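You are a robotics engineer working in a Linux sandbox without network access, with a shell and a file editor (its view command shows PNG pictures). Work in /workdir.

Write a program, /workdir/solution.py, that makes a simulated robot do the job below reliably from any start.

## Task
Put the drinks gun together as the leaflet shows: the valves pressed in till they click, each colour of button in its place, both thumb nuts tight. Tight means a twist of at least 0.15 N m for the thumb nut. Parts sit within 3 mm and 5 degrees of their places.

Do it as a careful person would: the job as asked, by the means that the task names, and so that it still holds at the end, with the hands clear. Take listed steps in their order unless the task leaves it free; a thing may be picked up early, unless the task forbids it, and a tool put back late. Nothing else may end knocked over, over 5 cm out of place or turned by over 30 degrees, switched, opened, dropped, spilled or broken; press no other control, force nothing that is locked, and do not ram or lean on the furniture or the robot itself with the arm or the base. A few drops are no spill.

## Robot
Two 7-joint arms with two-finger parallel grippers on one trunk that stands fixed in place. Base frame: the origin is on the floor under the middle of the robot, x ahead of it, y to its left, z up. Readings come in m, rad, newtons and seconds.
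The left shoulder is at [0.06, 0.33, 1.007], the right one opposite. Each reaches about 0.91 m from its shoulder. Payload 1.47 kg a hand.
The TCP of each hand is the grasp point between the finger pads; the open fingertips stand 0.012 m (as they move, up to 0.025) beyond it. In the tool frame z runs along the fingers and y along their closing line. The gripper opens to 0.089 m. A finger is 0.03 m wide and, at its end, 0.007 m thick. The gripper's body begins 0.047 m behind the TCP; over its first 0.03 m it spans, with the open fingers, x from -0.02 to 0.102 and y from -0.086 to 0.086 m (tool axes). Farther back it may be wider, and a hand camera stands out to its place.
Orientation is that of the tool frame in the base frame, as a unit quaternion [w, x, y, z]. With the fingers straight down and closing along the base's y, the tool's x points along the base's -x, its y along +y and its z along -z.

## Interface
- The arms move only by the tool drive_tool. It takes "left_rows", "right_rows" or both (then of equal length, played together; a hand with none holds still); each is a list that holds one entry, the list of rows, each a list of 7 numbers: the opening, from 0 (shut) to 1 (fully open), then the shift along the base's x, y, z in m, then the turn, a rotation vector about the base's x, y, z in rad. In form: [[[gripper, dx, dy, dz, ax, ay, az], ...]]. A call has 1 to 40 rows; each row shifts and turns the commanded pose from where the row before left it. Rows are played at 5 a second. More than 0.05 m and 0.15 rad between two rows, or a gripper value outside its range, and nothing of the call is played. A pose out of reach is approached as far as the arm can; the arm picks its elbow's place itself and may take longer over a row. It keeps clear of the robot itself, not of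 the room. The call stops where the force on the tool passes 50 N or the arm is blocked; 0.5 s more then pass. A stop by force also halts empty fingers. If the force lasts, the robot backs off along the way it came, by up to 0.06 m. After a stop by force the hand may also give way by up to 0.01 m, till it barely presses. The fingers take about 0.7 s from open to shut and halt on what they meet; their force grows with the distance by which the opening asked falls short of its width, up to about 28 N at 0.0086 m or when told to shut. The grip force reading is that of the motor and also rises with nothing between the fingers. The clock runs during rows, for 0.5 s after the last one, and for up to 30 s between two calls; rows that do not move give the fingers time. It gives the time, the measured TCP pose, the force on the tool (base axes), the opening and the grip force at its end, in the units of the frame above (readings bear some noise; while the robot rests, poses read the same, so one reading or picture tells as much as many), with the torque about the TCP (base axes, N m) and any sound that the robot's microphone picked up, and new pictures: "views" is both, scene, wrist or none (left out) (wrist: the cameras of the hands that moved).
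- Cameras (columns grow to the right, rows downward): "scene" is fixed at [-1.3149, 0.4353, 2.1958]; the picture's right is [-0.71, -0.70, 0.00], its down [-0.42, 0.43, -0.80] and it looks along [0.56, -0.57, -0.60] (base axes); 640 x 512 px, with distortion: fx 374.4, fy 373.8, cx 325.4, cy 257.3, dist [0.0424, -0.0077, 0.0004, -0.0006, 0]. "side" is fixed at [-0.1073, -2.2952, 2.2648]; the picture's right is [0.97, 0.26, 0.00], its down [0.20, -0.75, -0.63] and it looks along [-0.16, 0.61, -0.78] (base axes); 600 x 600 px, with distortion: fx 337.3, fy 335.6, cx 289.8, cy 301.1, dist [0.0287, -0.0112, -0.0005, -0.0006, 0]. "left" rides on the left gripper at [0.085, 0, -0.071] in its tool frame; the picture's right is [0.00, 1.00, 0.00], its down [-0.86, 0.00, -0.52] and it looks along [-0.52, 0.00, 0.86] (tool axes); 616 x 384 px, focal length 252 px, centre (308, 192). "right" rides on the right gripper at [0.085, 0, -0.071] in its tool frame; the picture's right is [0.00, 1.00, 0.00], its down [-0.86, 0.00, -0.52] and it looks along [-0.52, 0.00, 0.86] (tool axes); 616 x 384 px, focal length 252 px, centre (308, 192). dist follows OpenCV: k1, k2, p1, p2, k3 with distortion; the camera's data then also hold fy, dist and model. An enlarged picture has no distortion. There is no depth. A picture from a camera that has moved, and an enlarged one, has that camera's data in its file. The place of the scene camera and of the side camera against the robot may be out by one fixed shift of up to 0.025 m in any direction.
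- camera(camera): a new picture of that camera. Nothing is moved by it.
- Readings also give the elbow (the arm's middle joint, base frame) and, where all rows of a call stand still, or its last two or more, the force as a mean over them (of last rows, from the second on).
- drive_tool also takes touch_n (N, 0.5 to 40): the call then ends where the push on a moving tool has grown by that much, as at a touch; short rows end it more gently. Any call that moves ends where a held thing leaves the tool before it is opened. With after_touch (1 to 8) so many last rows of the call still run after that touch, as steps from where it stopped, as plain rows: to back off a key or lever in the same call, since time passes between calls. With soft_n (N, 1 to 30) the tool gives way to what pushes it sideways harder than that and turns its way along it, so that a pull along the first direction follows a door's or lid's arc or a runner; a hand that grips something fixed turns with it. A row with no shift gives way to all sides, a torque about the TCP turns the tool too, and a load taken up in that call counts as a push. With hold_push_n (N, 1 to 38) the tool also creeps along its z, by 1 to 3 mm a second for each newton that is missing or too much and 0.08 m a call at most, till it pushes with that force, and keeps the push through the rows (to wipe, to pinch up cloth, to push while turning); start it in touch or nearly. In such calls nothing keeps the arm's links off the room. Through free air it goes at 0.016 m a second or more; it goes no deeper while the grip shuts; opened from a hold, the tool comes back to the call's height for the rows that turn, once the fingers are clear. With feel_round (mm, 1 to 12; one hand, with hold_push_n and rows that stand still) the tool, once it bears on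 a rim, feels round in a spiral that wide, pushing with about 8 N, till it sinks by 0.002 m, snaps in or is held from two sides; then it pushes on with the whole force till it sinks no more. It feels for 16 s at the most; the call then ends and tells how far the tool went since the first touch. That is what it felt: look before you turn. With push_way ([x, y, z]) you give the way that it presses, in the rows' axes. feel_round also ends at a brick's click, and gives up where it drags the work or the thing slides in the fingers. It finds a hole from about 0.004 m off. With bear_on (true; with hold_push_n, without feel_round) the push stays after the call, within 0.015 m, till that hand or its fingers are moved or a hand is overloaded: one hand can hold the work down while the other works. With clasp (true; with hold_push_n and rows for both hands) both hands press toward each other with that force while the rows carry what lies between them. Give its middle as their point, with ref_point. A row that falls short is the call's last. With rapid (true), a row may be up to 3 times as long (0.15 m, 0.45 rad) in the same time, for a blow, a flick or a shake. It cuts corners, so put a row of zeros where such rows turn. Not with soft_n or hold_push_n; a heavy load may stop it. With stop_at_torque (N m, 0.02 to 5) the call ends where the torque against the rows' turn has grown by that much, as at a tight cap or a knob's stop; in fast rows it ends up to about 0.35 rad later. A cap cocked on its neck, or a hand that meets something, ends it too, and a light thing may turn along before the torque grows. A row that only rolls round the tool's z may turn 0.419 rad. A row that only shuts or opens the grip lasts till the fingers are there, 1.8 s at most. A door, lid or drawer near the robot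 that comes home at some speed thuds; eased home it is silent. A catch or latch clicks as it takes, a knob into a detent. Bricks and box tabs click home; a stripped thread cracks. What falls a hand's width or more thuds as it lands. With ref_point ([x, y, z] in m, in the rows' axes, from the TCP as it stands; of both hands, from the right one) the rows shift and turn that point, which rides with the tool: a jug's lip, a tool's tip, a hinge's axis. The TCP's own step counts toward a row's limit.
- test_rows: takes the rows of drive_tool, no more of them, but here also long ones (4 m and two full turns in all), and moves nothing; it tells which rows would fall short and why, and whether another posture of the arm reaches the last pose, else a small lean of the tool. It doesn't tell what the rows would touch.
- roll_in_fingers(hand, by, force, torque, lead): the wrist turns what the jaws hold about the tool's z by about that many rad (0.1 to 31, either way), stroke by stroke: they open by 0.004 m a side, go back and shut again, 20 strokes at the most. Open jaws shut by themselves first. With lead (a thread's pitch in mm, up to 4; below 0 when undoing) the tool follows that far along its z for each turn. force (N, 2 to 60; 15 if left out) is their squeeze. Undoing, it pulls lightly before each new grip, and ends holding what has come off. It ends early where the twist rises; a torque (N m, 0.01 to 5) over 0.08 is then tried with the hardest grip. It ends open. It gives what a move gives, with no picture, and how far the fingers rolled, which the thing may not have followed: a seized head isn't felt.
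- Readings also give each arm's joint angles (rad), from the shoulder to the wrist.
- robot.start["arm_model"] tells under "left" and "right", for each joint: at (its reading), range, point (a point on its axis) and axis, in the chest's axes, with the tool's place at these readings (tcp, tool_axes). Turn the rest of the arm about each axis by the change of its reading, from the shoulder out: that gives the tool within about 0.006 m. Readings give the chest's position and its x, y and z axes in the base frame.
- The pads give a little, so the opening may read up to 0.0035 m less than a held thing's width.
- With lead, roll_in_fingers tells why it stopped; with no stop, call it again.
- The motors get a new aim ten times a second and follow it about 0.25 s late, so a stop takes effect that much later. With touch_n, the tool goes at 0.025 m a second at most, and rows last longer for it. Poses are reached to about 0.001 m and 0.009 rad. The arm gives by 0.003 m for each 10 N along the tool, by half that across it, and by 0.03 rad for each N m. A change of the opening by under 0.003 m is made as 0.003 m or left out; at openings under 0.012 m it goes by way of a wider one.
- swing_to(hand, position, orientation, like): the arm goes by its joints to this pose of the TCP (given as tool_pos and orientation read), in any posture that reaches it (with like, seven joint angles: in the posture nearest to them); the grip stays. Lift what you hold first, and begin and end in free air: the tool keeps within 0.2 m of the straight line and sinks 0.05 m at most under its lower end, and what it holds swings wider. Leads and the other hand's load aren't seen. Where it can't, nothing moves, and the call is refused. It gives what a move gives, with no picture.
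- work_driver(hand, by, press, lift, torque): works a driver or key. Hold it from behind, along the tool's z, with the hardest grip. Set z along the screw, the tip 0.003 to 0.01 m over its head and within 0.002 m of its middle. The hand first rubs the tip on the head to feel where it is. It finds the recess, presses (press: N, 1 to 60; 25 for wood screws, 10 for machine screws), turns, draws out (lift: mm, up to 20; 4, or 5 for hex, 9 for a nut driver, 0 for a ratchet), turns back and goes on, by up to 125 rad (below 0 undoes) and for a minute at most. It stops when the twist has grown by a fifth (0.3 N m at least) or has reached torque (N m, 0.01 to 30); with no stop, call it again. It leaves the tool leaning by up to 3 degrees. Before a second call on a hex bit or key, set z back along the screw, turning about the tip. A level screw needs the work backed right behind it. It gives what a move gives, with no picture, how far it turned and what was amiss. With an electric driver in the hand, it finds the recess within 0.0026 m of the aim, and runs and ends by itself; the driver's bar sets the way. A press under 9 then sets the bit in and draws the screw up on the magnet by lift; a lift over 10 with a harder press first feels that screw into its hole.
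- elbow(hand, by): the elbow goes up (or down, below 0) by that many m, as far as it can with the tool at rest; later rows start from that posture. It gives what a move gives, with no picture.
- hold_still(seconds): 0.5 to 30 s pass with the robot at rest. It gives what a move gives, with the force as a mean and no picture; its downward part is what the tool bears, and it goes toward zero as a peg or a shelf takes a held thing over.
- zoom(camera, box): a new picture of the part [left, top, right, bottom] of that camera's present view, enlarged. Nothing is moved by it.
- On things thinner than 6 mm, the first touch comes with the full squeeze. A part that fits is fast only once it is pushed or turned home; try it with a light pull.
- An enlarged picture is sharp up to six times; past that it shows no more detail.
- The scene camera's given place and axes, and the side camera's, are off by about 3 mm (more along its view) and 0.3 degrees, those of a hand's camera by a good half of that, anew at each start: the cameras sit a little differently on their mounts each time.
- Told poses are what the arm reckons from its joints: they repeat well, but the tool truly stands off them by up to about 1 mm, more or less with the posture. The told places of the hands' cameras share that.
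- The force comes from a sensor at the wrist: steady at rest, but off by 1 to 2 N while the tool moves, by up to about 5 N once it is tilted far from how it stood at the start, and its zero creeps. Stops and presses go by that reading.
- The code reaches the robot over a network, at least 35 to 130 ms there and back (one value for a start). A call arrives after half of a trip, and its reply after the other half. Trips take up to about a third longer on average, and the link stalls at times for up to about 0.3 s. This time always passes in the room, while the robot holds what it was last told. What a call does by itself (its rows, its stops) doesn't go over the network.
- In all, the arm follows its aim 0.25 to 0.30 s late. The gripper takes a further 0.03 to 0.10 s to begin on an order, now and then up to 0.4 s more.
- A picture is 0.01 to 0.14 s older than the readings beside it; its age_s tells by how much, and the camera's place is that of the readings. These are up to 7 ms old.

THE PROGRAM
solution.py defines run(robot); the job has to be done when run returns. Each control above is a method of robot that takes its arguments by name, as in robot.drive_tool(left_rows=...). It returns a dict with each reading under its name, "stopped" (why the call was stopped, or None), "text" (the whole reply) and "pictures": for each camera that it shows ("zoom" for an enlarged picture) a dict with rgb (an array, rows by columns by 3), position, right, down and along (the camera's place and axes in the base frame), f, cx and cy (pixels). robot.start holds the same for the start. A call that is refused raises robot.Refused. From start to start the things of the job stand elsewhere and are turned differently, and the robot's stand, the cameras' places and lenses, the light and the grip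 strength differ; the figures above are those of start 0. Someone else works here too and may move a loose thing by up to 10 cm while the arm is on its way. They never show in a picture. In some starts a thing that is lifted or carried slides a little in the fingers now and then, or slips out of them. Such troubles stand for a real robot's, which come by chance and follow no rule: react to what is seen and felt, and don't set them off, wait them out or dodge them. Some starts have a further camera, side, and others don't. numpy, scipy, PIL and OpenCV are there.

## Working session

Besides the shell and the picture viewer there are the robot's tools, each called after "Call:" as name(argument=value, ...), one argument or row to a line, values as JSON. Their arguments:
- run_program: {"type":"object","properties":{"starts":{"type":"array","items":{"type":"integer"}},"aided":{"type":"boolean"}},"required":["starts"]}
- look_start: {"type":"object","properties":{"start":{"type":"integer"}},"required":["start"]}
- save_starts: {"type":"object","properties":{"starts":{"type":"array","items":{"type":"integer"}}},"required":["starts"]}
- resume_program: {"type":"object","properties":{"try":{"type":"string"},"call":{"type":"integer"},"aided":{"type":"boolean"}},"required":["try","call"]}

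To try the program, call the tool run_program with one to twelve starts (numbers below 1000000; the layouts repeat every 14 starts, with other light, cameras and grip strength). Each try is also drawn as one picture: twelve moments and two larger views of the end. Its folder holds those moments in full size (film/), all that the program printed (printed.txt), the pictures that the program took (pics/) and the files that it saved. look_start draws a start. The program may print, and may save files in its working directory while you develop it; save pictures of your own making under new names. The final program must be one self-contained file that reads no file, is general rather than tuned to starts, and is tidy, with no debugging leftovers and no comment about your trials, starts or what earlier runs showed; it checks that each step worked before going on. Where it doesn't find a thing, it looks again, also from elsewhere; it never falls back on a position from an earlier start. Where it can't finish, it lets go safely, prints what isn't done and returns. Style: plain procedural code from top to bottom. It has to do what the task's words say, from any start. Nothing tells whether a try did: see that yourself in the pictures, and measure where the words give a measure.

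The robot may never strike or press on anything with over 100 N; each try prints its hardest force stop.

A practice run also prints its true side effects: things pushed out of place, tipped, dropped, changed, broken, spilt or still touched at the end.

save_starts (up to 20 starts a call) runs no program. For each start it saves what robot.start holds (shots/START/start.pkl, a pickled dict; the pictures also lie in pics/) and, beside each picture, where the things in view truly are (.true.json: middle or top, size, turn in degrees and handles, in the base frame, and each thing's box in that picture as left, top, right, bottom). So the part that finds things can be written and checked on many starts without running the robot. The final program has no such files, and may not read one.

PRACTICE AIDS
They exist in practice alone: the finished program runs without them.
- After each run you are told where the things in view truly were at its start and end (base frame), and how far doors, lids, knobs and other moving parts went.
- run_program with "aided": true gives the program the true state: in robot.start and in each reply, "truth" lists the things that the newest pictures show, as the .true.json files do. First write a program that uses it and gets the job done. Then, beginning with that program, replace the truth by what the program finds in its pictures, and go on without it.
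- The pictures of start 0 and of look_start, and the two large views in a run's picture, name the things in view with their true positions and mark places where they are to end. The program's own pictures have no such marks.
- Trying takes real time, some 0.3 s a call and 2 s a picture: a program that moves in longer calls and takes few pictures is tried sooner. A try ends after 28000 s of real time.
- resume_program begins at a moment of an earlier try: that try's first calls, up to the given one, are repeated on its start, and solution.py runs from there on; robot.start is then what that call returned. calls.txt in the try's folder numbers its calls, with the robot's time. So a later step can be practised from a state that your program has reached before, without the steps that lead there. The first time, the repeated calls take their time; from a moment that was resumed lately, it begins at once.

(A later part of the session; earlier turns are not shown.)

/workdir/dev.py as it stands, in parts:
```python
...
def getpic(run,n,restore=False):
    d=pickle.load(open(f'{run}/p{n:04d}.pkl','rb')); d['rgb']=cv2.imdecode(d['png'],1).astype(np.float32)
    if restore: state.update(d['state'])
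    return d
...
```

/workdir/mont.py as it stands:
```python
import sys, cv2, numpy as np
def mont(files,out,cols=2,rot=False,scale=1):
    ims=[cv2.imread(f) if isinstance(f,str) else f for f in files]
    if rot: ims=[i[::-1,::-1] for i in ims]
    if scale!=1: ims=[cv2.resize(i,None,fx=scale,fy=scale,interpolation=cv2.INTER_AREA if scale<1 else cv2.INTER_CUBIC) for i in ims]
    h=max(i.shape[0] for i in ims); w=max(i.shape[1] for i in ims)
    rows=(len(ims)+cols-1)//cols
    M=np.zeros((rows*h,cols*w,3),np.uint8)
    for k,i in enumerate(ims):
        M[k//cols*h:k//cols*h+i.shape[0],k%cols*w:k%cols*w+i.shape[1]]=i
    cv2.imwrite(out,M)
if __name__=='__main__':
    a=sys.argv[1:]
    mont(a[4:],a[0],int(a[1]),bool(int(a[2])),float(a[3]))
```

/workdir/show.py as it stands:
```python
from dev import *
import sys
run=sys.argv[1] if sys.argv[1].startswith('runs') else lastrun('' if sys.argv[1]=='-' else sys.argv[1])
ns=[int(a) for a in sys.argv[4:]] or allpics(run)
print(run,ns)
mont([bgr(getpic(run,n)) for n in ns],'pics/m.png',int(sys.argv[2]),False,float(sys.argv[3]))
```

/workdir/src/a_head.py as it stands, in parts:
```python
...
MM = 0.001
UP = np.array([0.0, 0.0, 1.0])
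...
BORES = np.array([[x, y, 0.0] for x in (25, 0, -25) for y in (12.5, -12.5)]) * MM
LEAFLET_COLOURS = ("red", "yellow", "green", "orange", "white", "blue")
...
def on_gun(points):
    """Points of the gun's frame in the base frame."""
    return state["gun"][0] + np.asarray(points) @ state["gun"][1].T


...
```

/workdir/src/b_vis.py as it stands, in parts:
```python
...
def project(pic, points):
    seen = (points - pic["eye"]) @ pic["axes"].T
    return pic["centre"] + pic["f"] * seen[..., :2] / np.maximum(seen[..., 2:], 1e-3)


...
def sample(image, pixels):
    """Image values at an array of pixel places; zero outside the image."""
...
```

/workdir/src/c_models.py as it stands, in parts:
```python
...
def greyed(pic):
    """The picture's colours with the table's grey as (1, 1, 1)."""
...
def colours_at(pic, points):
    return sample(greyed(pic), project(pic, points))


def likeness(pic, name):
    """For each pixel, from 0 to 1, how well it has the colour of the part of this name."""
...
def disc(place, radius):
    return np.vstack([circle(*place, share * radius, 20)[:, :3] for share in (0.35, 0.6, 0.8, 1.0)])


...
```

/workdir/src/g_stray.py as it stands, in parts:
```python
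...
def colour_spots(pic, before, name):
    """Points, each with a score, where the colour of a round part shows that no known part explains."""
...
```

```bash
cd /workdir && ./L runs/026_start39 | awk -F'[][]' '$2>=312 && $2<=372' | grep -v "test \[" | cut -c1-200; ./L runs/026_start39 | awk -F'[][]' '$2>=495 && $2<=548' | grep -v "test \[" | cut -c1-200
```

```text
[313] drive l 8 t 384.7 [ 622.1 -190.6 808.9] F [-0.21, -0.97, -0.43] M [0.07, -0.05, 0.06] w 29.3 0.1 
[314] measure orange button [-1.15 -1.95 0. ] [ 629.75 -196.16 730.33] 0.663
[315] drive l 2 t 385.9 [ 621.1 -192.6 808.9] F [0.1, -0.1, -0.2] M [0.01, -0.01, -0.01] w 29.3 0.1 
[316] drive l 9 {'touch_n': 5} t 388.3 [ 621.3 -192.2 769.4] F [0.2, -1.0, -0.3] M [0.1, 0.0, 0.09] w 29.3 0.2 
[317] drive l 1 t 389.5 [ 621.3 -192.2 769.6] F [0.3, -0.75, -0.13] M [0.08, 0.01, 0.05] w 15.2 27.8 
[318] drive l 7 t 391.5 [ 621.1 -192.7 809.6] F [0.0, -0.3, -0.3] M [0.04, -0.02, 0.01] w 15.2 27.8 
[320] drive l 11 t 394.4 [744. 9. 886.1] F [-0.03, -0.22, -0.26] M [0.02, -0.03, 0.03] w 15.2 28.2 
[321] pitched 0.069 -0.001 0.638
[321] held [ 0.09 -0.4 -0. ] [0. 0. 0.] 0.625
[322] drive l 3 t 395.8 [743.3 8.8 866.3] F [-0.1, -0.1, 0.0] M [0.01, 0.01, -0.01] w 15.2 27.9 
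[323] drive l 2 t 396.8 [745.3 7.7 866.8] F [0.0, 0.0, -0.1] M [0.01, 0.02, -0.02] w 15.2 27.9 
[324] drive l 10 {'touch_n': 3.0} t 399.3 [746. 8. 855.4] F [-0.3, 0.1, -0.7] M [-0.04, -0.08, 0.0] w 0.0 19.9 stopped in row 10 (left hand): touch
[324] left 4 5.298
[325] drive l 4 t 400.7 [744.5 9.2 853. ] F [-0.78, -0.4, 2.12] M [0.04, -0.02, 0.03] w 0.0 22.2 
[325] left 7 2.898
[325] in 2.898 [-1.23 1.64 2.9 ]
[326] drive l 4 t 402.1 [743. 10.2 867.4] F [0.3, -0.3, -0.5] M [0.01, 0.01, -0.02] w 0.0 20.6 
[326] TROUBLE orange button the part slipped out of the fingers
[327] drive l 1 t 403.1 [743. 10.2 867.4] F [0.16, -0.12, -0.36] M [-0.02, 0.01, -0.03] w 5.9 0.1 
[328] drive l 6 t 404.9 [741.2 11.4 913.9] F [0.1, -0.1, -0.2] M [-0.01, 0.0, -0.03] w 5.9 0.1 
[329] drive l 2 t 406.6 [741.2 11.6 958. ] F [-0.1, -0.4, -0.2] M [0.03, -0.01, 0.01] w 88.9 0.1 
[330] swing l 0 t 409.6 [ 360. 379.4 1036.5] F [0.2, -0.3, -0.1] M [0.06, 0.01, 0.02] w 88.9 0.1 
[332] drive r 13 t 413.0 [ 651.1 -111.1 925.8] F [0.58, -0.28, -0.22] M [0.08, -0.02, 0.01] w 88.9 0.1 
[335] drive r 7 t 415.2 [ 471.3 -111.4 925.9] F [-0.47, -0.65, 0.0] M [0.06, -0.04, 0.02] w 88.9 0.0 
[338] drive r 8 t 417.8 [ 636.5 -165.9 815.6] F [0.35, -0.6, -0.32] M [0.04, -0.04, 0.0] w 88.9 0.1 
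[341] drive r 12 t 421.1 [636.3 193.7 816. ] F [0.72, -0.1, -0.28] M [0.03, -0.01, -0.02] w 88.9 0.1 
[344] drive r 8 t 423.5 [471.4 138.5 925.4] F [-0.54, -0.94, 0.27] M [0.09, -0.03, 0.02] w 88.9 0.1 
[347] drive r 7 t 425.9 [651.2 138.2 925.9] F [0.58, -0.41, -0.08] M [0.06, -0.05, 0.0] w 88.9 0.0 
[348] still face plate [0.86 0. 0.69 0. 0. 0. ]
[348] still nut [0. 0. 0. 0.69 0.68 0.76]
[348] still nut [0.76 0. 0.7 0. 0. 0. ]
[348] still blue button [0. 0.73 0. 0. 0. 0. ]
[348] still white button [0.63 0.71 0. 0. 0.62 0.66]
[349] drive r 1 t 427.6 [651.4 137.8 956.8] F [-0.4, -0.6, 0.2] M [0.06, -0.06, 0.01] w 88.9 0.1 
[350] swing r 0 t 430.6 [ 359.6 -379.7 1036.8] F [-0.2, -0.4, 0.0] M [0.04, -0.04, 0.0] w 88.9 0.1 
[352] drive l 12 t 433.7 [727. 264.5 925.5] F [0.92, 0.01, 0.14] M [0.03, 0.06, 0.0] w 88.9 0.1 
[355] drive l 7 t 436.0 [526.8 264.3 925.7] F [-0.18, -0.16, 0.29] M [0.06, 0.06, 0.02] w 88.9 0.1 
[358] drive l 9 t 438.8 [466.8 14.6 876.7] F [0.49, -0.53, -0.09] M [0.03, 0.04, 0.0] w 88.9 0.1 
[361] drive l 10 t 441.7 [747.2 14.9 925.7] F [1.04, -0.23, 0.26] M [0.05, 0.05, 0.02] w 88.9 0.1 
[363] drive l 1 t 442.8 [746.5 14.1 957.2] F [0.4, -0.2, 0.3] M [0.04, 0.07, 0.01] w 88.9 0.0 
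[364] swing l 0 t 445.8 [ 359.8 379.4 1037. ] F [0.2, -0.2, 0.0] M [0.05, 0.02, 0.01] w 88.9 0.1 
[366] drive r 13 t 449.1 [ 726.5 -235.6 925.3] F [0.43, -0.51, -0.35] M [0.05, -0.04, -0.02] w 88.9 0.0 
[369] drive r 7 t 451.4 [ 526.3 -235.8 925.5] F [-0.84, -0.74, -0.01] M [0.05, -0.06, 0.0] w 88.9 0.1 
[371] TROUBLE orange button it is nowhere to be seen
[372] drive r 6 t 453.6 [ 525.3 -234.6 971. ] F [-0.1, -0.6, -0.1] M [0.07, -0.06, 0.01] w 88.9 0.1 
[495] drive r 7 t 580.6 [ 526. -236.6 925.7] F [-0.49, -0.66, 0.0] M [0.05, -0.03, 0.0] w 88.9 0.1 
[497] TROUBLE orange button it is nowhere to be seen
[498] drive r 6 t 583.0 [ 525.6 -237.3 970.6] F [0.1, -0.7, -0.2] M [0.09, -0.03, 0.02] w 88.9 0.1 
[500] drive r 7 t 585.1 [ 651.5 -111.8 925.6] F [0.42, -0.35, -0.17] M [0.08, -0.02, 0.02] w 88.9 0.0 
[503] drive r 7 t 587.4 [ 471.4 -111.6 926. ] F [-0.39, -0.67, 0.02] M [0.07, -0.03, 0.02] w 88.9 0.0 
[506] drive r 8 t 589.8 [ 636.7 -167. 815.7] F [0.39, -0.46, -0.43] M [0.06, -0.05, 0.01] w 88.9 0.1 
[509] drive r 12 t 593.2 [636.4 193.3 816.7] F [0.4, -0.2, -0.09] M [0.05, -0.07, 0.0] w 88.9 0.1 
[512] drive r 8 t 595.6 [471.1 137.6 925.2] F [-0.38, -0.6, -0.1] M [0.03, -0.03, -0.02] w 88.9 0.0 
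[515] drive r 7 t 597.9 [652. 138. 926.3] F [0.57, -0.36, 0.09] M [0.07, -0.05, 0.01] w 88.9 0.1 
[516] still face plate [0.86 0. 0.69 0. 0. 0. ]
[516] still nut [0. 0. 0. 0.69 0.71 0.75]
[516] still nut [0.75 0. 0.68 0. 0. 0. ]
[516] still blue button [0. 0.73 0. 0. 0. 0. ]
[516] still white button [0.64 0.73 0. 0. 0.64 0.67]
[518] drive r 6 t 600.9 [687.4 -8.6 900.5] F [-0.1, -0.53, -0.25] M [0.03, -0.06, -0.02] w 88.9 0.0 
[521] drive r 6 t 603.0 [ 687.8 -137.8 900.6] F [-0.4, -0.7, 0.01] M [0.05, -0.01, -0.01] w 88.9 0.2 
[522] locate orange button [764.35 -7.09 815.03] [757.14 2.12 814.9 ] [ 0.28 0.19 -0.94] 0.45 gap -3.937 False
[523] drive r 2 t 607.6 [ 687.9 -137.8 957.2] F [0.2, -0.3, -0.3] M [0.04, 0.0, -0.01] w 88.9 0.0 
[524] swing r 0 t 610.1 [ 359.6 -379.9 1036.7] F [0.0, -0.4, -0.3] M [0.05, -0.05, -0.01] w 88.9 0.0 
[526] drive l 13 t 613.4 [726.1 264. 925.5] F [0.78, -0.07, 0.54] M [0.06, 0.07, 0.02] w 88.9 0.2 
[529] drive l 8 t 615.9 [526.2 264.1 925.7] F [-0.01, -0.57, 0.89] M [0.13, 0.13, 0.06] w 88.9 0.1 
[532] drive l 9 t 618.5 [466.5 14.3 876.2] F [0.38, -0.75, 0.63] M [0.03, 0.15, 0.02] w 88.9 0.0 
[535] drive l 10 t 621.4 [745.7 14.1 926.4] F [0.68, -0.35, 0.76] M [0.04, 0.02, 0.01] w 88.9 0.0 
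[537] drive l 1 t 623.1 [745.6 14. 957. ] F [0.6, -0.3, 0.5] M [0.06, 0.11, 0.02] w 88.9 0.0 
[538] swing l 0 t 627.6 [ 359.8 379.6 1037.2] F [-0.1, -0.4, 0.7] M [0.07, 0.03, 0.04] w 88.9 0.0 
[540] drive r 13 t 630.9 [ 726.3 -235.3 925.2] F [0.55, -0.4, -0.22] M [0.04, -0.06, -0.01] w 88.9 0.0 
[543] drive r 7 t 633.2 [ 526.2 -235.3 925.6] F [-0.74, -0.44, 0.17] M [0.06, -0.03, 0.01] w 88.9 0.0 
[546] REGRIP orange button right 29.197 yaw 0.807 tilt 1.2 0.863 axis [-0.76 0. 0.65] 2 0.019 0.032
[548] drive r 11 t 645.1 [744.9 -10.5 880.8] F [0.31, -1.83, 0.4] M [0.1, -0.01, 0.18] w 32.4 0.1 
```

```bash
cd /workdir && ./L runs/026_start32 | awk -F'[][]' '$2>=5 && $2<=12' | cut -c1-200; for d in runs/023* runs/026*; do echo -n "$d "; ./L $d | grep -E "gun height|gun_at" | sed -E 's/.*gun_at \[ ?([^]]*)\].*/\1 |/; s/.*gun height//' | tr '\n' ' ';  ./L $d | awk '/drive [lr]/{h=$3} /pressed/{printf "%s%s ",h,$4} /CHECKPOINT b(6|13|14) *$/{printf "| "; f=1} /top True/{ if(f){gsub(/\]/,""); printf "%s%s ",h,$NF}}' | cut -c1-170; echo; done
```

```text
[5] mount left [ 85.51 -0.11 -71.25] 0.76
[6] patterns [(0.79, array([0.75, 0.01, 0.8 ])), (0.79, array([0.75, 0.02, 0.8 ])), (0.35, array([0.77, 0.03, 0.8 ])), (0.32, array([ 0.76, -0.08, 0.8 ])), (0.32, array([0.74, 0.03, 0.8 ])), (0.31, ar
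[7] test ['every row is in reach', "{'every row is in reach': ''}"]
[8] drive l 5 t 12.9 [668.3 15.5 919.4] F [0.41, -0.22, 0.0] M [-0.02, -0.01, -0.01] w 88.7 0.0 
[9] gun_at [755.12 15.86 800.06] -0.051 0.828 [0.5 0.89]
[10] drive l 5 t 16.4 [765.1 15.4 837.1] F [-0.3, 0.1, 0.2] M [-0.02, -0.02, -0.02] w 0.0 23.0 
[11] drive l 13 {'touch_n': 3.0} t 18.4 [765.1 15.5 830.4] F [0.1, 0.1, 0.8] M [-0.03, -0.01, -0.01] w 0.0 21.8 stopped in row 7 (left hand): touch
[11] gun height 801.626
[12] drive l 3 t 19.7 [765.1 16.2 880.4] F [-0.2, -0.2, -0.1] M [0.01, -0.03, 0.01] w 0.0 22.7 
runs/023_start15 755.99 15.07 800.98 |  803.526 l-0.329 l-0.629 l-0.729 l-0.929 l-0.929 l-0.729 | l0.46 | l0.76 | l0.95 l-0.05 r0.15 

runs/023_start16 755.9 16.2 801.57 |  803.426 l-0.029 l0.071 l-0.629 l-0.629 l-0.529 l-0.429 | l0.5 | r0.76 | r0.05 r-0.29 

runs/023_start17 754.75 13.59 801.58 |  803.426 r-0.129 r-0.829 r-0.829 r-0.729 r-0.429 r-0.029 | l0.46 | r0.99 | r0.35 l1.45 l0.15 

runs/023_start18 753.6 13.68 800.42 |  802.826 l-0.029 l0.171 l-0.029 l-0.229 l-0.029 l0.071 | l0.76 | r1.06 | r0.85 l2.45 l0.85 

runs/023_start19 753.87 15.8 803.21 |  803.526 r0.071 r-0.029 r-0.329 r-0.429 r-0.629 r0.171 | r0.6 | l0.4 | l1.55 l0.15 l-0.05 r0.05 

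runs/023_start27 524.08 544.86 802.68 |  804.126 l-0.229 l-0.429 l-0.229 l0.071 l-0.329 l-0.329 | l0.46 | l0.26 | l0.35 l0.15 l0.55 l-0.25 l-0.45 

runs/026_start28 755.37 15.27 801.72 |  804.026 l-0.229 l-0.129 l-0.129 l-0.129 l-0.229 l-0.329 | l0.36 | l0.56 | l1.25 l0.25 l-0.15 l0.11 l-0.09 

runs/026_start29 754.27 14.78 801.74 |  803.526 l0.471 l0.171 l0.271 r0.171 r0.271 r0.071 | r0.46 | r0.59 | r-0.15 l1.85 l0.45 

runs/026_start30 755.58 13.65 803.11 |  804.426 l-0.029 l-0.029 l-0.529 l-0.729 l-0.729 l-0.729 | l0.6 | r0.26 | r-0.05 r-0.29 

runs/026_start31 755.79 14.44 802.49 |  803.726 r0.071 r-0.529 r-0.229 r-0.629 r-0.629 r-0.429 | l0.26 | l0.46 | l2.55 l0.75 l-0.05 l1.25 l-0.35 

runs/026_start32 755.12 15.86 800.06 |  801.626 l0.071 l-0.629 l-0.429 l-0.329 l0.671 l-0.129 | l0.96 | r3.06 r3.26 r2.96 r3.06 r2.86 r2.86 r2.96 r3.16 r3.06 r2.96 r2.96 r2.96 r2.96 r2.96 r2.96 r3.16 r3.06 r3.06 r2.96 

runs/026_start33 754.61 14.23 801.07 |  802.826 l-0.329 l-0.229 l-0.129 l-0.829 l-0.129 l-0.829 | l0.46 | l0.5 | l0.95 l-0.05 l0.15 l-0.15 

runs/026_start34 755.2 15.31 800.65 |  803.326 r-0.129 r-0.629 r-0.529 r-0.029 r-0.429 r-0.529 | r0.56 | r0.59 | r0.15 r0.01 

runs/026_start35 754.96 14.06 801.45 |  803.426 r-0.029 r-0.229 r-0.429 r-0.629 r-0.329 r-0.613 | l0.66 | l0.49 | l1.25 l-0.05 l0.95 l0.05 

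runs/026_start36 754.65 15.11 800.84 |  803.226 l0.271 l0.171 l-0.329 l-0.329 l0.271 l-0.329 | l0.9 | r1.96 r1.96 r2.06 r1.86 r2.16 | r1.35 r1.61 

runs/026_start37 755.08 14.79 801.45 |  803.626 l-0.029 l0.171 l0.171 l0.271 l0.071 l0.171 | l0.76 | l0.6 | l1.35 l0.45 l0.15 l1.35 l0.15 

runs/026_start38 755.47 15.64 801.87 |  804.026 r-0.129 r-0.429 r-0.729 r-0.329 r-0.629 r-0.729 | l0.56 | l0.5 | l1.85 l0.35 l0.05 l0.81 l0.21 

runs/026_start39 755.82 15.47 801.9  |  803.826 r-0.129 r-0.429 r-0.529 r-0.929 r-0.629 r-0.429 | l-0.41 | r0.56 | r0.25 r0.01 
```

```bash
cd /workdir && ./L runs/026_start32 | awk -F'[][]' '$2>=469 && $2<=473' | cut -c1-300; grep -h "left the tool" runs/02[36]*/log.txt | sed -E 's/ j \[[^]]*\]//; s/  +/ /g' | cut -c1-260; echo; ./L runs/026_start29 | awk -F'[][]' '$2>=136 && $2<=150' | cut -c1-220; ./L runs/026_start36 | awk -F'[][]' '$2>=228 && $2<=236' | cut -c1-220; python3 show.py runs/026_start39 2 1.0 333 362 519 522
```

```text
[469] drive r 2 t 654.6 [752.4 14.4 851. ] F [0.1, 0.6, 0.0] M [-0.07, 0.01, -0.05] w 46.0 0.1 
[470] drive r 7 {'touch_n': 3.0} t 656.4 [752.5 14.5 847.2] F [-0.1, 0.3, 0.7] M [-0.07, -0.02, -0.03] w 46.0 0.4 stopped in row 6 (right hand): touch
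[470] top True [0.01 0.25 3.06]
[471] drive r 4 t 657.9 [752.5 14.6 846.8] F [-1.08, 0.57, 13.43] M [-0.01, -0.01, -0.05] w 46.5 1.6 
[472] drive r 19 t 663.0 [752.2 13.1 847.4] F [-0.87, -0.29, 14.04] M [-0.02, 0.0, -0.06] w 42.8 3.6 
[473] drive r 3 t 663.9 [752.6 14.1 856.2] F [-0.2, 0.48, -0.04] M [-0.06, 0.05, -0.03] w 45.5 0.0 stopped in row 3 (right hand): the held thing left the tool; the commanded pose is now the measured one
[473] TROUBLE face plate the part slipped out of the fingers
[496] drive l 10 t 654.6 [699.6 -28.1 878.4] F [-0.2, 0.6, 0.5] M [-0.08, 0.03, -0.06] w 0.0 22.6 stopped in row 7 (left hand): the held thing left the tool; the commanded pose is now the measured one
[613] drive r 11 t 788.6 [635.7 -60.3 861.3] F [-0.3, -0.7, 0.0] M [0.07, -0.04, 0.05] w 0.0 21.8 stopped in row 6 (right hand): the held thing left the tool; the commanded pose is now the measured one
[410] drive l 18 t 513.8 [373.1 642.2 913.8] F [-0.5, 0.6, -0.6] M [-0.02, -0.03, -0.02] w 0.0 20.2 heard: thud | stopped in row 8 (left hand): the held thing left the tool; the commanded pose is now the measured one
[473] drive r 3 t 663.9 [752.6 14.1 856.2] F [-0.2, 0.48, -0.04] M [-0.06, 0.05, -0.03] w 45.5 0.0 stopped in row 3 (right hand): the held thing left the tool; the commanded pose is now the measured one
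[234] drive l 10 t 300.6 [753.9 22.5 867. ] F [0.1, 0.1, 0.3] M [0.01, 0.02, 0.0] w 0.0 14.4 stopped in row 9 (left hand): the held thing left the tool; the commanded pose is now the measured one

[136] drive l 5 t 166.0 [745.8 13.7 853.4] F [-0.4, -0.3, -0.3] M [0.02, -0.03, 0.04] w 10.0 28.1 
[137] drive l 2 t 167.0 [746.2 13.6 853.8] F [-0.5, -0.8, -0.1] M [0.08, -0.03, 0.09] w 10.0 27.8 
[138] drive l 10 {'touch_n': 3.0} t 169.3 [745.8 12.7 845.4] F [-0.4, -0.9, 0.9] M [0.01, 0.0, 0.02] w 10.0 27.9 stopped in row 9 (left hand): touch
[138] left 8 12.086
[139] drive l 4 t 170.7 [745.8 12.8 845.3] F [-1.19, -0.92, 7.54] M [-0.06, 0.0, 0.0] w 10.0 27.9 
[139] left 13 11.986
[140] drive l 4 t 172.1 [745.5 12.7 844.6] F [0.43, -0.76, 11.76] M [-0.11, -0.11, 0.0] w 10.0 28.0 
[140] left 17 11.286
[141] drive l 4 t 173.5 [745.1 12.9 844. ] F [-1.98, -0.54, 16.5] M [-0.1, -0.06, -0.01] w 9.6 28.0 
[141] left 20 10.686
[142] drive l 4 t 174.9 [745.1 12.7 843.3] F [0.54, -1.35, 18.95] M [-0.11, -0.15, 0.01] w 9.6 28.0 
[143] drive l 4 t 176.3 [745.2 12.5 843.6] F [-0.12, -1.16, 1.52] M [0.08, 0.07, 0.01] w 9.6 28.2 
[143] in 9.986 [ 0.05 -0.06 10.29]
[144] drive l 1 t 177.6 [745.2 12.5 843.6] F [-0.3, -0.62, 0.47] M [0.11, 0.05, 0.05] w 13.6 0.1 
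[145] drive l 3 t 178.8 [745.5 12.8 863.8] F [-0.1, -0.1, -0.3] M [0.0, 0.0, 0.0] w 13.6 0.0 
[146] drive l 4 t 180.2 [752.8 6.6 867.4] F [-0.15, -0.56, -0.16] M [0.08, 0.02, 0.03] w 0.0 23.1 
[147] drive l 2 t 181.2 [752.9 6.9 861.3] F [-0.5, -0.6, 0.0] M [0.07, -0.03, 0.05] w 0.0 22.4 
[148] drive l 2 t 182.2 [752.1 5.7 861.2] F [-0.6, -0.1, 0.1] M [0.01, -0.04, 0.03] w 0.0 23.1 
[149] drive l 12 {'touch_n': 3.0} t 185.2 [752. 4.9 843.4] F [-0.3, -0.2, -0.2] M [0.02, -0.03, 0.02] w 0.0 22.2 
[149] top False [ 0.49 -0.11 -4.03]
[149] TROUBLE valve it is not in its place
[150] drive l 1 t 186.2 [752. 5.8 843.5] F [-0.11, -0.13, 0.14] M [0.06, 0.06, 0.0] w 6.0 0.1 
[228] measure retainer [ 0.8 -0.14 0. ] [760.89 113.91 741.73] 0.825
[229] drive l 2 t 292.1 [758.6 120.5 803.9] F [-0.2, -0.6, 0.9] M [0.09, 0.03, 0.05] w 62.2 0.0 
[230] drive l 8 {'touch_n': 5} t 294.3 [758.8 120. 763.4] F [-0.2, -0.3, 0.6] M [0.06, 0.01, 0.03] w 62.2 0.1 
[231] drive l 1 t 295.9 [759. 119.8 764.4] F [-0.06, -0.41, 0.65] M [0.07, 0.01, 0.04] w 53.6 27.9 
[232] drive l 7 t 298.0 [758.7 119.5 804.3] F [-0.2, -0.3, 0.1] M [0.06, -0.01, 0.03] w 53.6 27.2 
[233] test ['every row is in reach', "{'every row is in reach': ''}"]
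[234] drive l 10 t 300.6 [753.9 22.5 867. ] F [0.1, 0.1, 0.3] M [0.01, 0.02, 0.0] w 0.0 14.4 stopped in row 9 (left hand): the held thing left the tool; the commanded pose is now the measured one
[234] TROUBLE retainer the part slipped out of the fingers
[235] drive l 1 t 301.6 [753.5 22.7 867.3] F [0.03, -0.12, 0.43] M [0.01, 0.0, 0.0] w 5.9 0.0 
[236] drive l 6 t 303.5 [753.2 23. 912.5] F [0.1, -0.2, 0.3] M [0.04, 0.02, 0.01] w 5.9 0.1 
runs/026_start39 [333, 362, 519, 522]
```

View /workdir/pics/m.png

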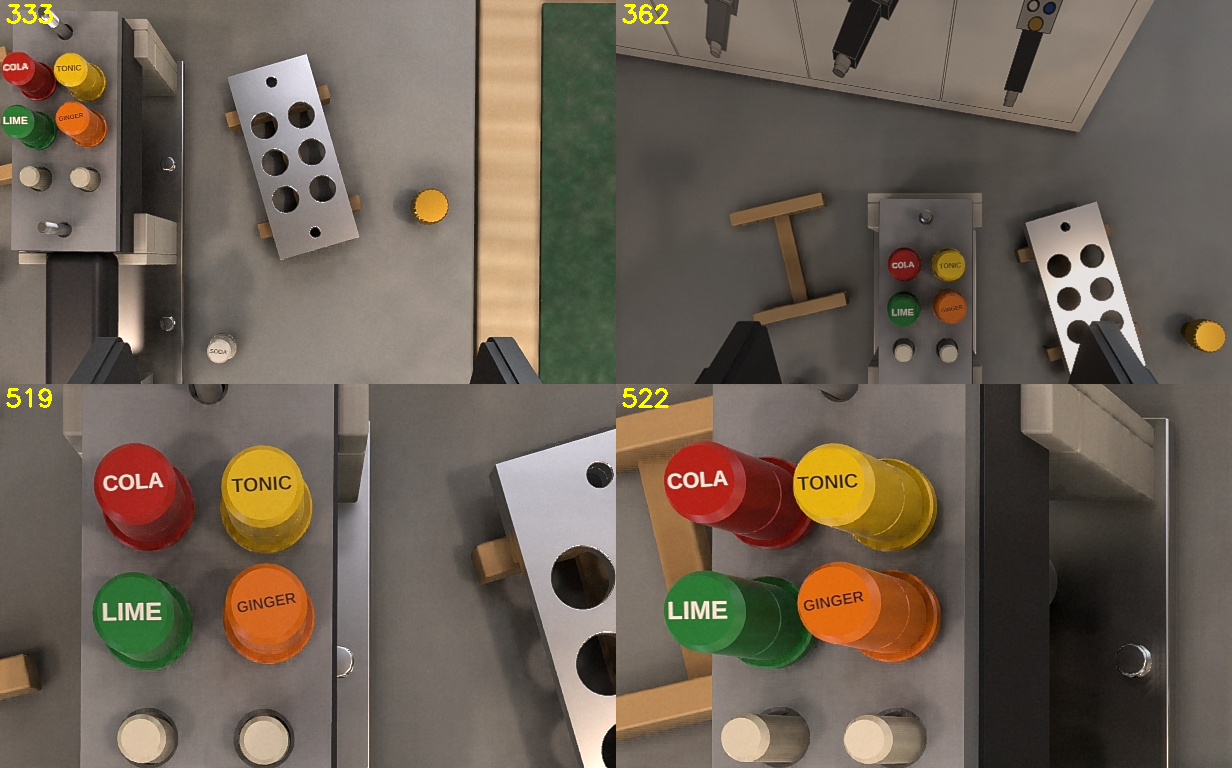

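```bash
cd /workdir && for d in runs/023* runs/026*; do echo -n "$d "; ./L $d | awk '/CHECKPOINT b6/{exit} /\] left 8 /{printf "%.1f",$4} /\] left (13|17|20) /{printf ">%.1f",$4} /\] in /{printf "=%.1f ",$3} /top (True|False)/{gsub(/\]/,""); printf "(%.1f) ",$NF}' | cut -c1-230; echo; done | grep -v '^$'; cat > t16.py <<'EOF'
from dev import *
for n in (333,362):
    p=getpic('runs/026_start39',n,True)
    for nm,b in zip(LEAFLET_COLOURS[:4],BORES):
        pts=disc(on_gun(b)+24*MM*UP,6.5*MM)
        h,s,v=cv2.cvtColor(np.float32([colours_at(p,pts)]),cv2.COLOR_RGB2HSV)[0].T
        print(n,nm,np.median(h),np.median(s),np.median(v),np.mean(sample(likeness(p,nm+' button'),project(p,pts))))
    print([(round(float(a),2),np.round(b*1000)) for a,b,_ in colour_spots(p,p,'orange button')])
    print(np.median(p['rgb']/greyed(p).clip(1e-3),axis=(0,1)))
EOF
python3 t16.py
```

```text
runs/023_start15 11.3>10.4>9.3>4.9=4.9 (5.0) 10.1>7.5=7.5 (7.3) 11.5>10.6>9.4>5.2=5.2 (5.1) 11.2>10.5>5.6=5.6 (5.3) 14.4>10.9>9.3>5.0=5.0 (5.1) 14.3>10.7>5.9=5.9 (5.8) 
runs/023_start16 9.9>7.6=7.6 (7.5) 11.2>10.1>5.1=5.1 (5.2) 13.8>10.8>5.3=5.3 (5.6) 11.1>10.4>5.1=5.1 (5.6) 13.7>10.5>5.4=5.4 (5.7) 10.6>9.5>5.2=5.2 (5.4) 
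runs/023_start17 10.5>9.3>5.1=5.1 (5.4) 11.8>10.6>5.3=5.3 (5.4) 11.1>10.3>4.8=4.8 (4.9) 11.3>10.3>9.4>5.1=5.1 (5.4) 10.0>6.8=6.8 (7.4) 10.7>10.1>5.2=5.2 (5.5) 
runs/023_start18 10.2>9.1>5.0=5.0 (5.4) 10.1>7.1=7.1 (7.1) 10.4>9.7>5.1=5.1 (5.3) 11.1>10.2>5.1=5.1 (5.5) 11.2>10.5>9.5>5.2=5.2 (5.2) 11.2>10.1>5.4=5.4 (5.4) 
runs/023_start19 10.7>9.5>4.8=4.8 (5.3) 11.5>10.5>9.5>4.9=4.9 (5.1) 11.2>10.2>5.1=5.1 (5.8) 11.0>10.2>5.0=5.0 (5.6) 13.9>10.9>9.6>5.0=5.0 (5.6) 13.8>10.2>5.6=5.6 (5.9) 
runs/023_start27 11.3>10.0>5.9=5.9 (5.7) 11.4>10.5>9.6>5.9=5.9 (5.6) 11.0>10.4>9.2>5.6=5.6 (5.1) 10.6>10.4>6.8=6.8 (6.2) 11.3>10.7>6.8=6.8 (6.3) 10.8>10.2>6.3=6.3 (6.3) 
runs/026_start28 11.5>10.6>9.5>5.1=5.1 (5.2) 10.3>6.7=6.7 (6.5) 10.9>10.5>5.6=5.6 (5.7) 11.1>10.2>5.4=5.4 (5.2) 15.0>14.8=14.8 14.9>14.7=14.7 13.1>9.7>5.0=5.0 (5.6) 10.6>10.1>5.5=5.5 (5.4) 
runs/026_start29 10.6>9.5>5.4=5.4 (5.9) 10.5>6.7=6.7 (7.1) 11.3>10.6>5.5=5.5 (5.9) 12.1>12.0>11.3>10.7=10.0 (-4.0) 10.4>9.6>5.1=5.1 (5.3) 10.6>9.9>5.6=5.6 (5.7) 11.5>10.2>5.6=5.6 (5.8) 
runs/026_start30 11.5>10.0>5.8=5.8 (5.3) 13.9>11.2>9.5>5.2=5.2 (5.2) 10.8>9.3>5.7=5.7 (5.2) 11.5>10.9>5.6=5.6 (5.3) 10.8>9.7>5.6=5.6 (5.4) 11.4>10.7>5.4=5.4 (5.6) 
runs/026_start31 10.6>9.5>5.3=5.3 (5.4) 11.4>10.4>5.4=5.4 (5.2) 10.9>10.2>5.5=5.5 (5.7) 11.5>10.4>5.5=5.5 (5.4) 11.0>9.4>5.5=5.5 (5.4) 10.1>8.2>5.2=5.2 (5.2) 
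runs/026_start32 10.3>9.5>4.7=4.7 (5.6) 10.5>10.0>8.8>4.3=4.3 (5.3) 10.4>9.3>4.8=4.8 (5.6) 10.6>9.8>8.7>4.2=4.2 (5.3) 9.6>7.2=7.2 (7.6) 11.0>9.3>5.0=5.0 (5.7) 
runs/026_start33 10.7>9.5>4.9=4.9 (5.3) 10.7>9.8>4.8=4.8 (4.9) 10.3>9.2>5.5=5.5 (5.7) 10.3>9.7>5.2=5.2 (5.3) 10.3>9.8>5.4=5.4 (5.7) 10.7>10.0>5.0=5.0 (5.1) 
runs/026_start34 11.2>9.9>4.7=4.7 (5.1) 11.2>10.2>5.1=5.1 (5.6) 11.5>10.6>9.3>5.3=5.3 (5.6) 10.7>9.5>5.0=5.0 (5.6) 11.0>9.6>5.8=5.8 (6.1) 13.4>10.3>5.4=5.4 (5.9) 
runs/026_start35 11.0>9.9>5.3=5.3 (5.2) 10.6>7.6=7.6 (7.4) 11.2>10.1>5.5=5.5 (5.6) 14.7>11.5>6.0=6.0 (6.1) 13.7>10.1>5.6=5.6 (5.5) 10.9>9.6>5.5=5.5 (5.5) 
runs/026_start36 11.0>10.3>5.5=5.5 (5.5) 11.2>10.2>5.1=5.1 (5.4) 10.9>10.4>8.8>4.5=4.5 (5.2) 12.4>11.6>7.1=7.1 (5.5) 10.5>9.3>5.5=5.5 (5.6) 11.0>10.1>9.0>4.6=4.6 (5.4) 
runs/026_start37 10.9>10.1>5.2=5.2 (5.6) 10.6>9.4>5.5=5.5 (5.7) 10.5>9.7>6.0=6.0 (6.0) 11.4>10.8>5.5=5.5 (5.7) 10.2>9.4>5.0=5.0 (5.3) 11.7>11.2>6.1=6.1 (6.0) 
runs/026_start38 11.1>10.1>5.4=5.4 (5.2) 10.3>5.8=5.8 (5.8) 11.5>10.5>5.8=5.8 (5.5) 10.5>9.1>4.8=4.8 (5.3) 11.2>10.1>5.2=5.2 (5.4) 10.9>10.4>5.5=5.5 (5.8) 
runs/026_start39 13.3>10.9>9.4>4.7=4.7 (5.0) 11.4>10.4>5.4=5.4 (5.5) 10.4>6.1=6.1 (6.1) 11.2>10.5>5.5=5.5 (5.7) 11.3>10.4>9.4>5.1=5.1 (5.3) 14.0>10.7>5.4=5.4 (5.5) 
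333 red 3.6520786 0.7877213 1.3431454 0.7732178
333 yellow 48.38315 0.8901205 1.7345982 0.994812
333 green 129.13461 0.5767766 0.97500193 0.67244875
333 orange 26.780643 0.87968504 1.6727166 0.86748046
[]
[105.  97.  91.]
362 red 2.5886488 0.76912355 1.2264578 0.77958983
362 yellow 47.95278 0.81692135 1.6617508 1.0
362 green 130.8775 0.52867377 0.90694 0.64136964
362 orange 24.692625 0.77535254 1.6161213 0.85307616
[]
[98. 92. 87.]
```

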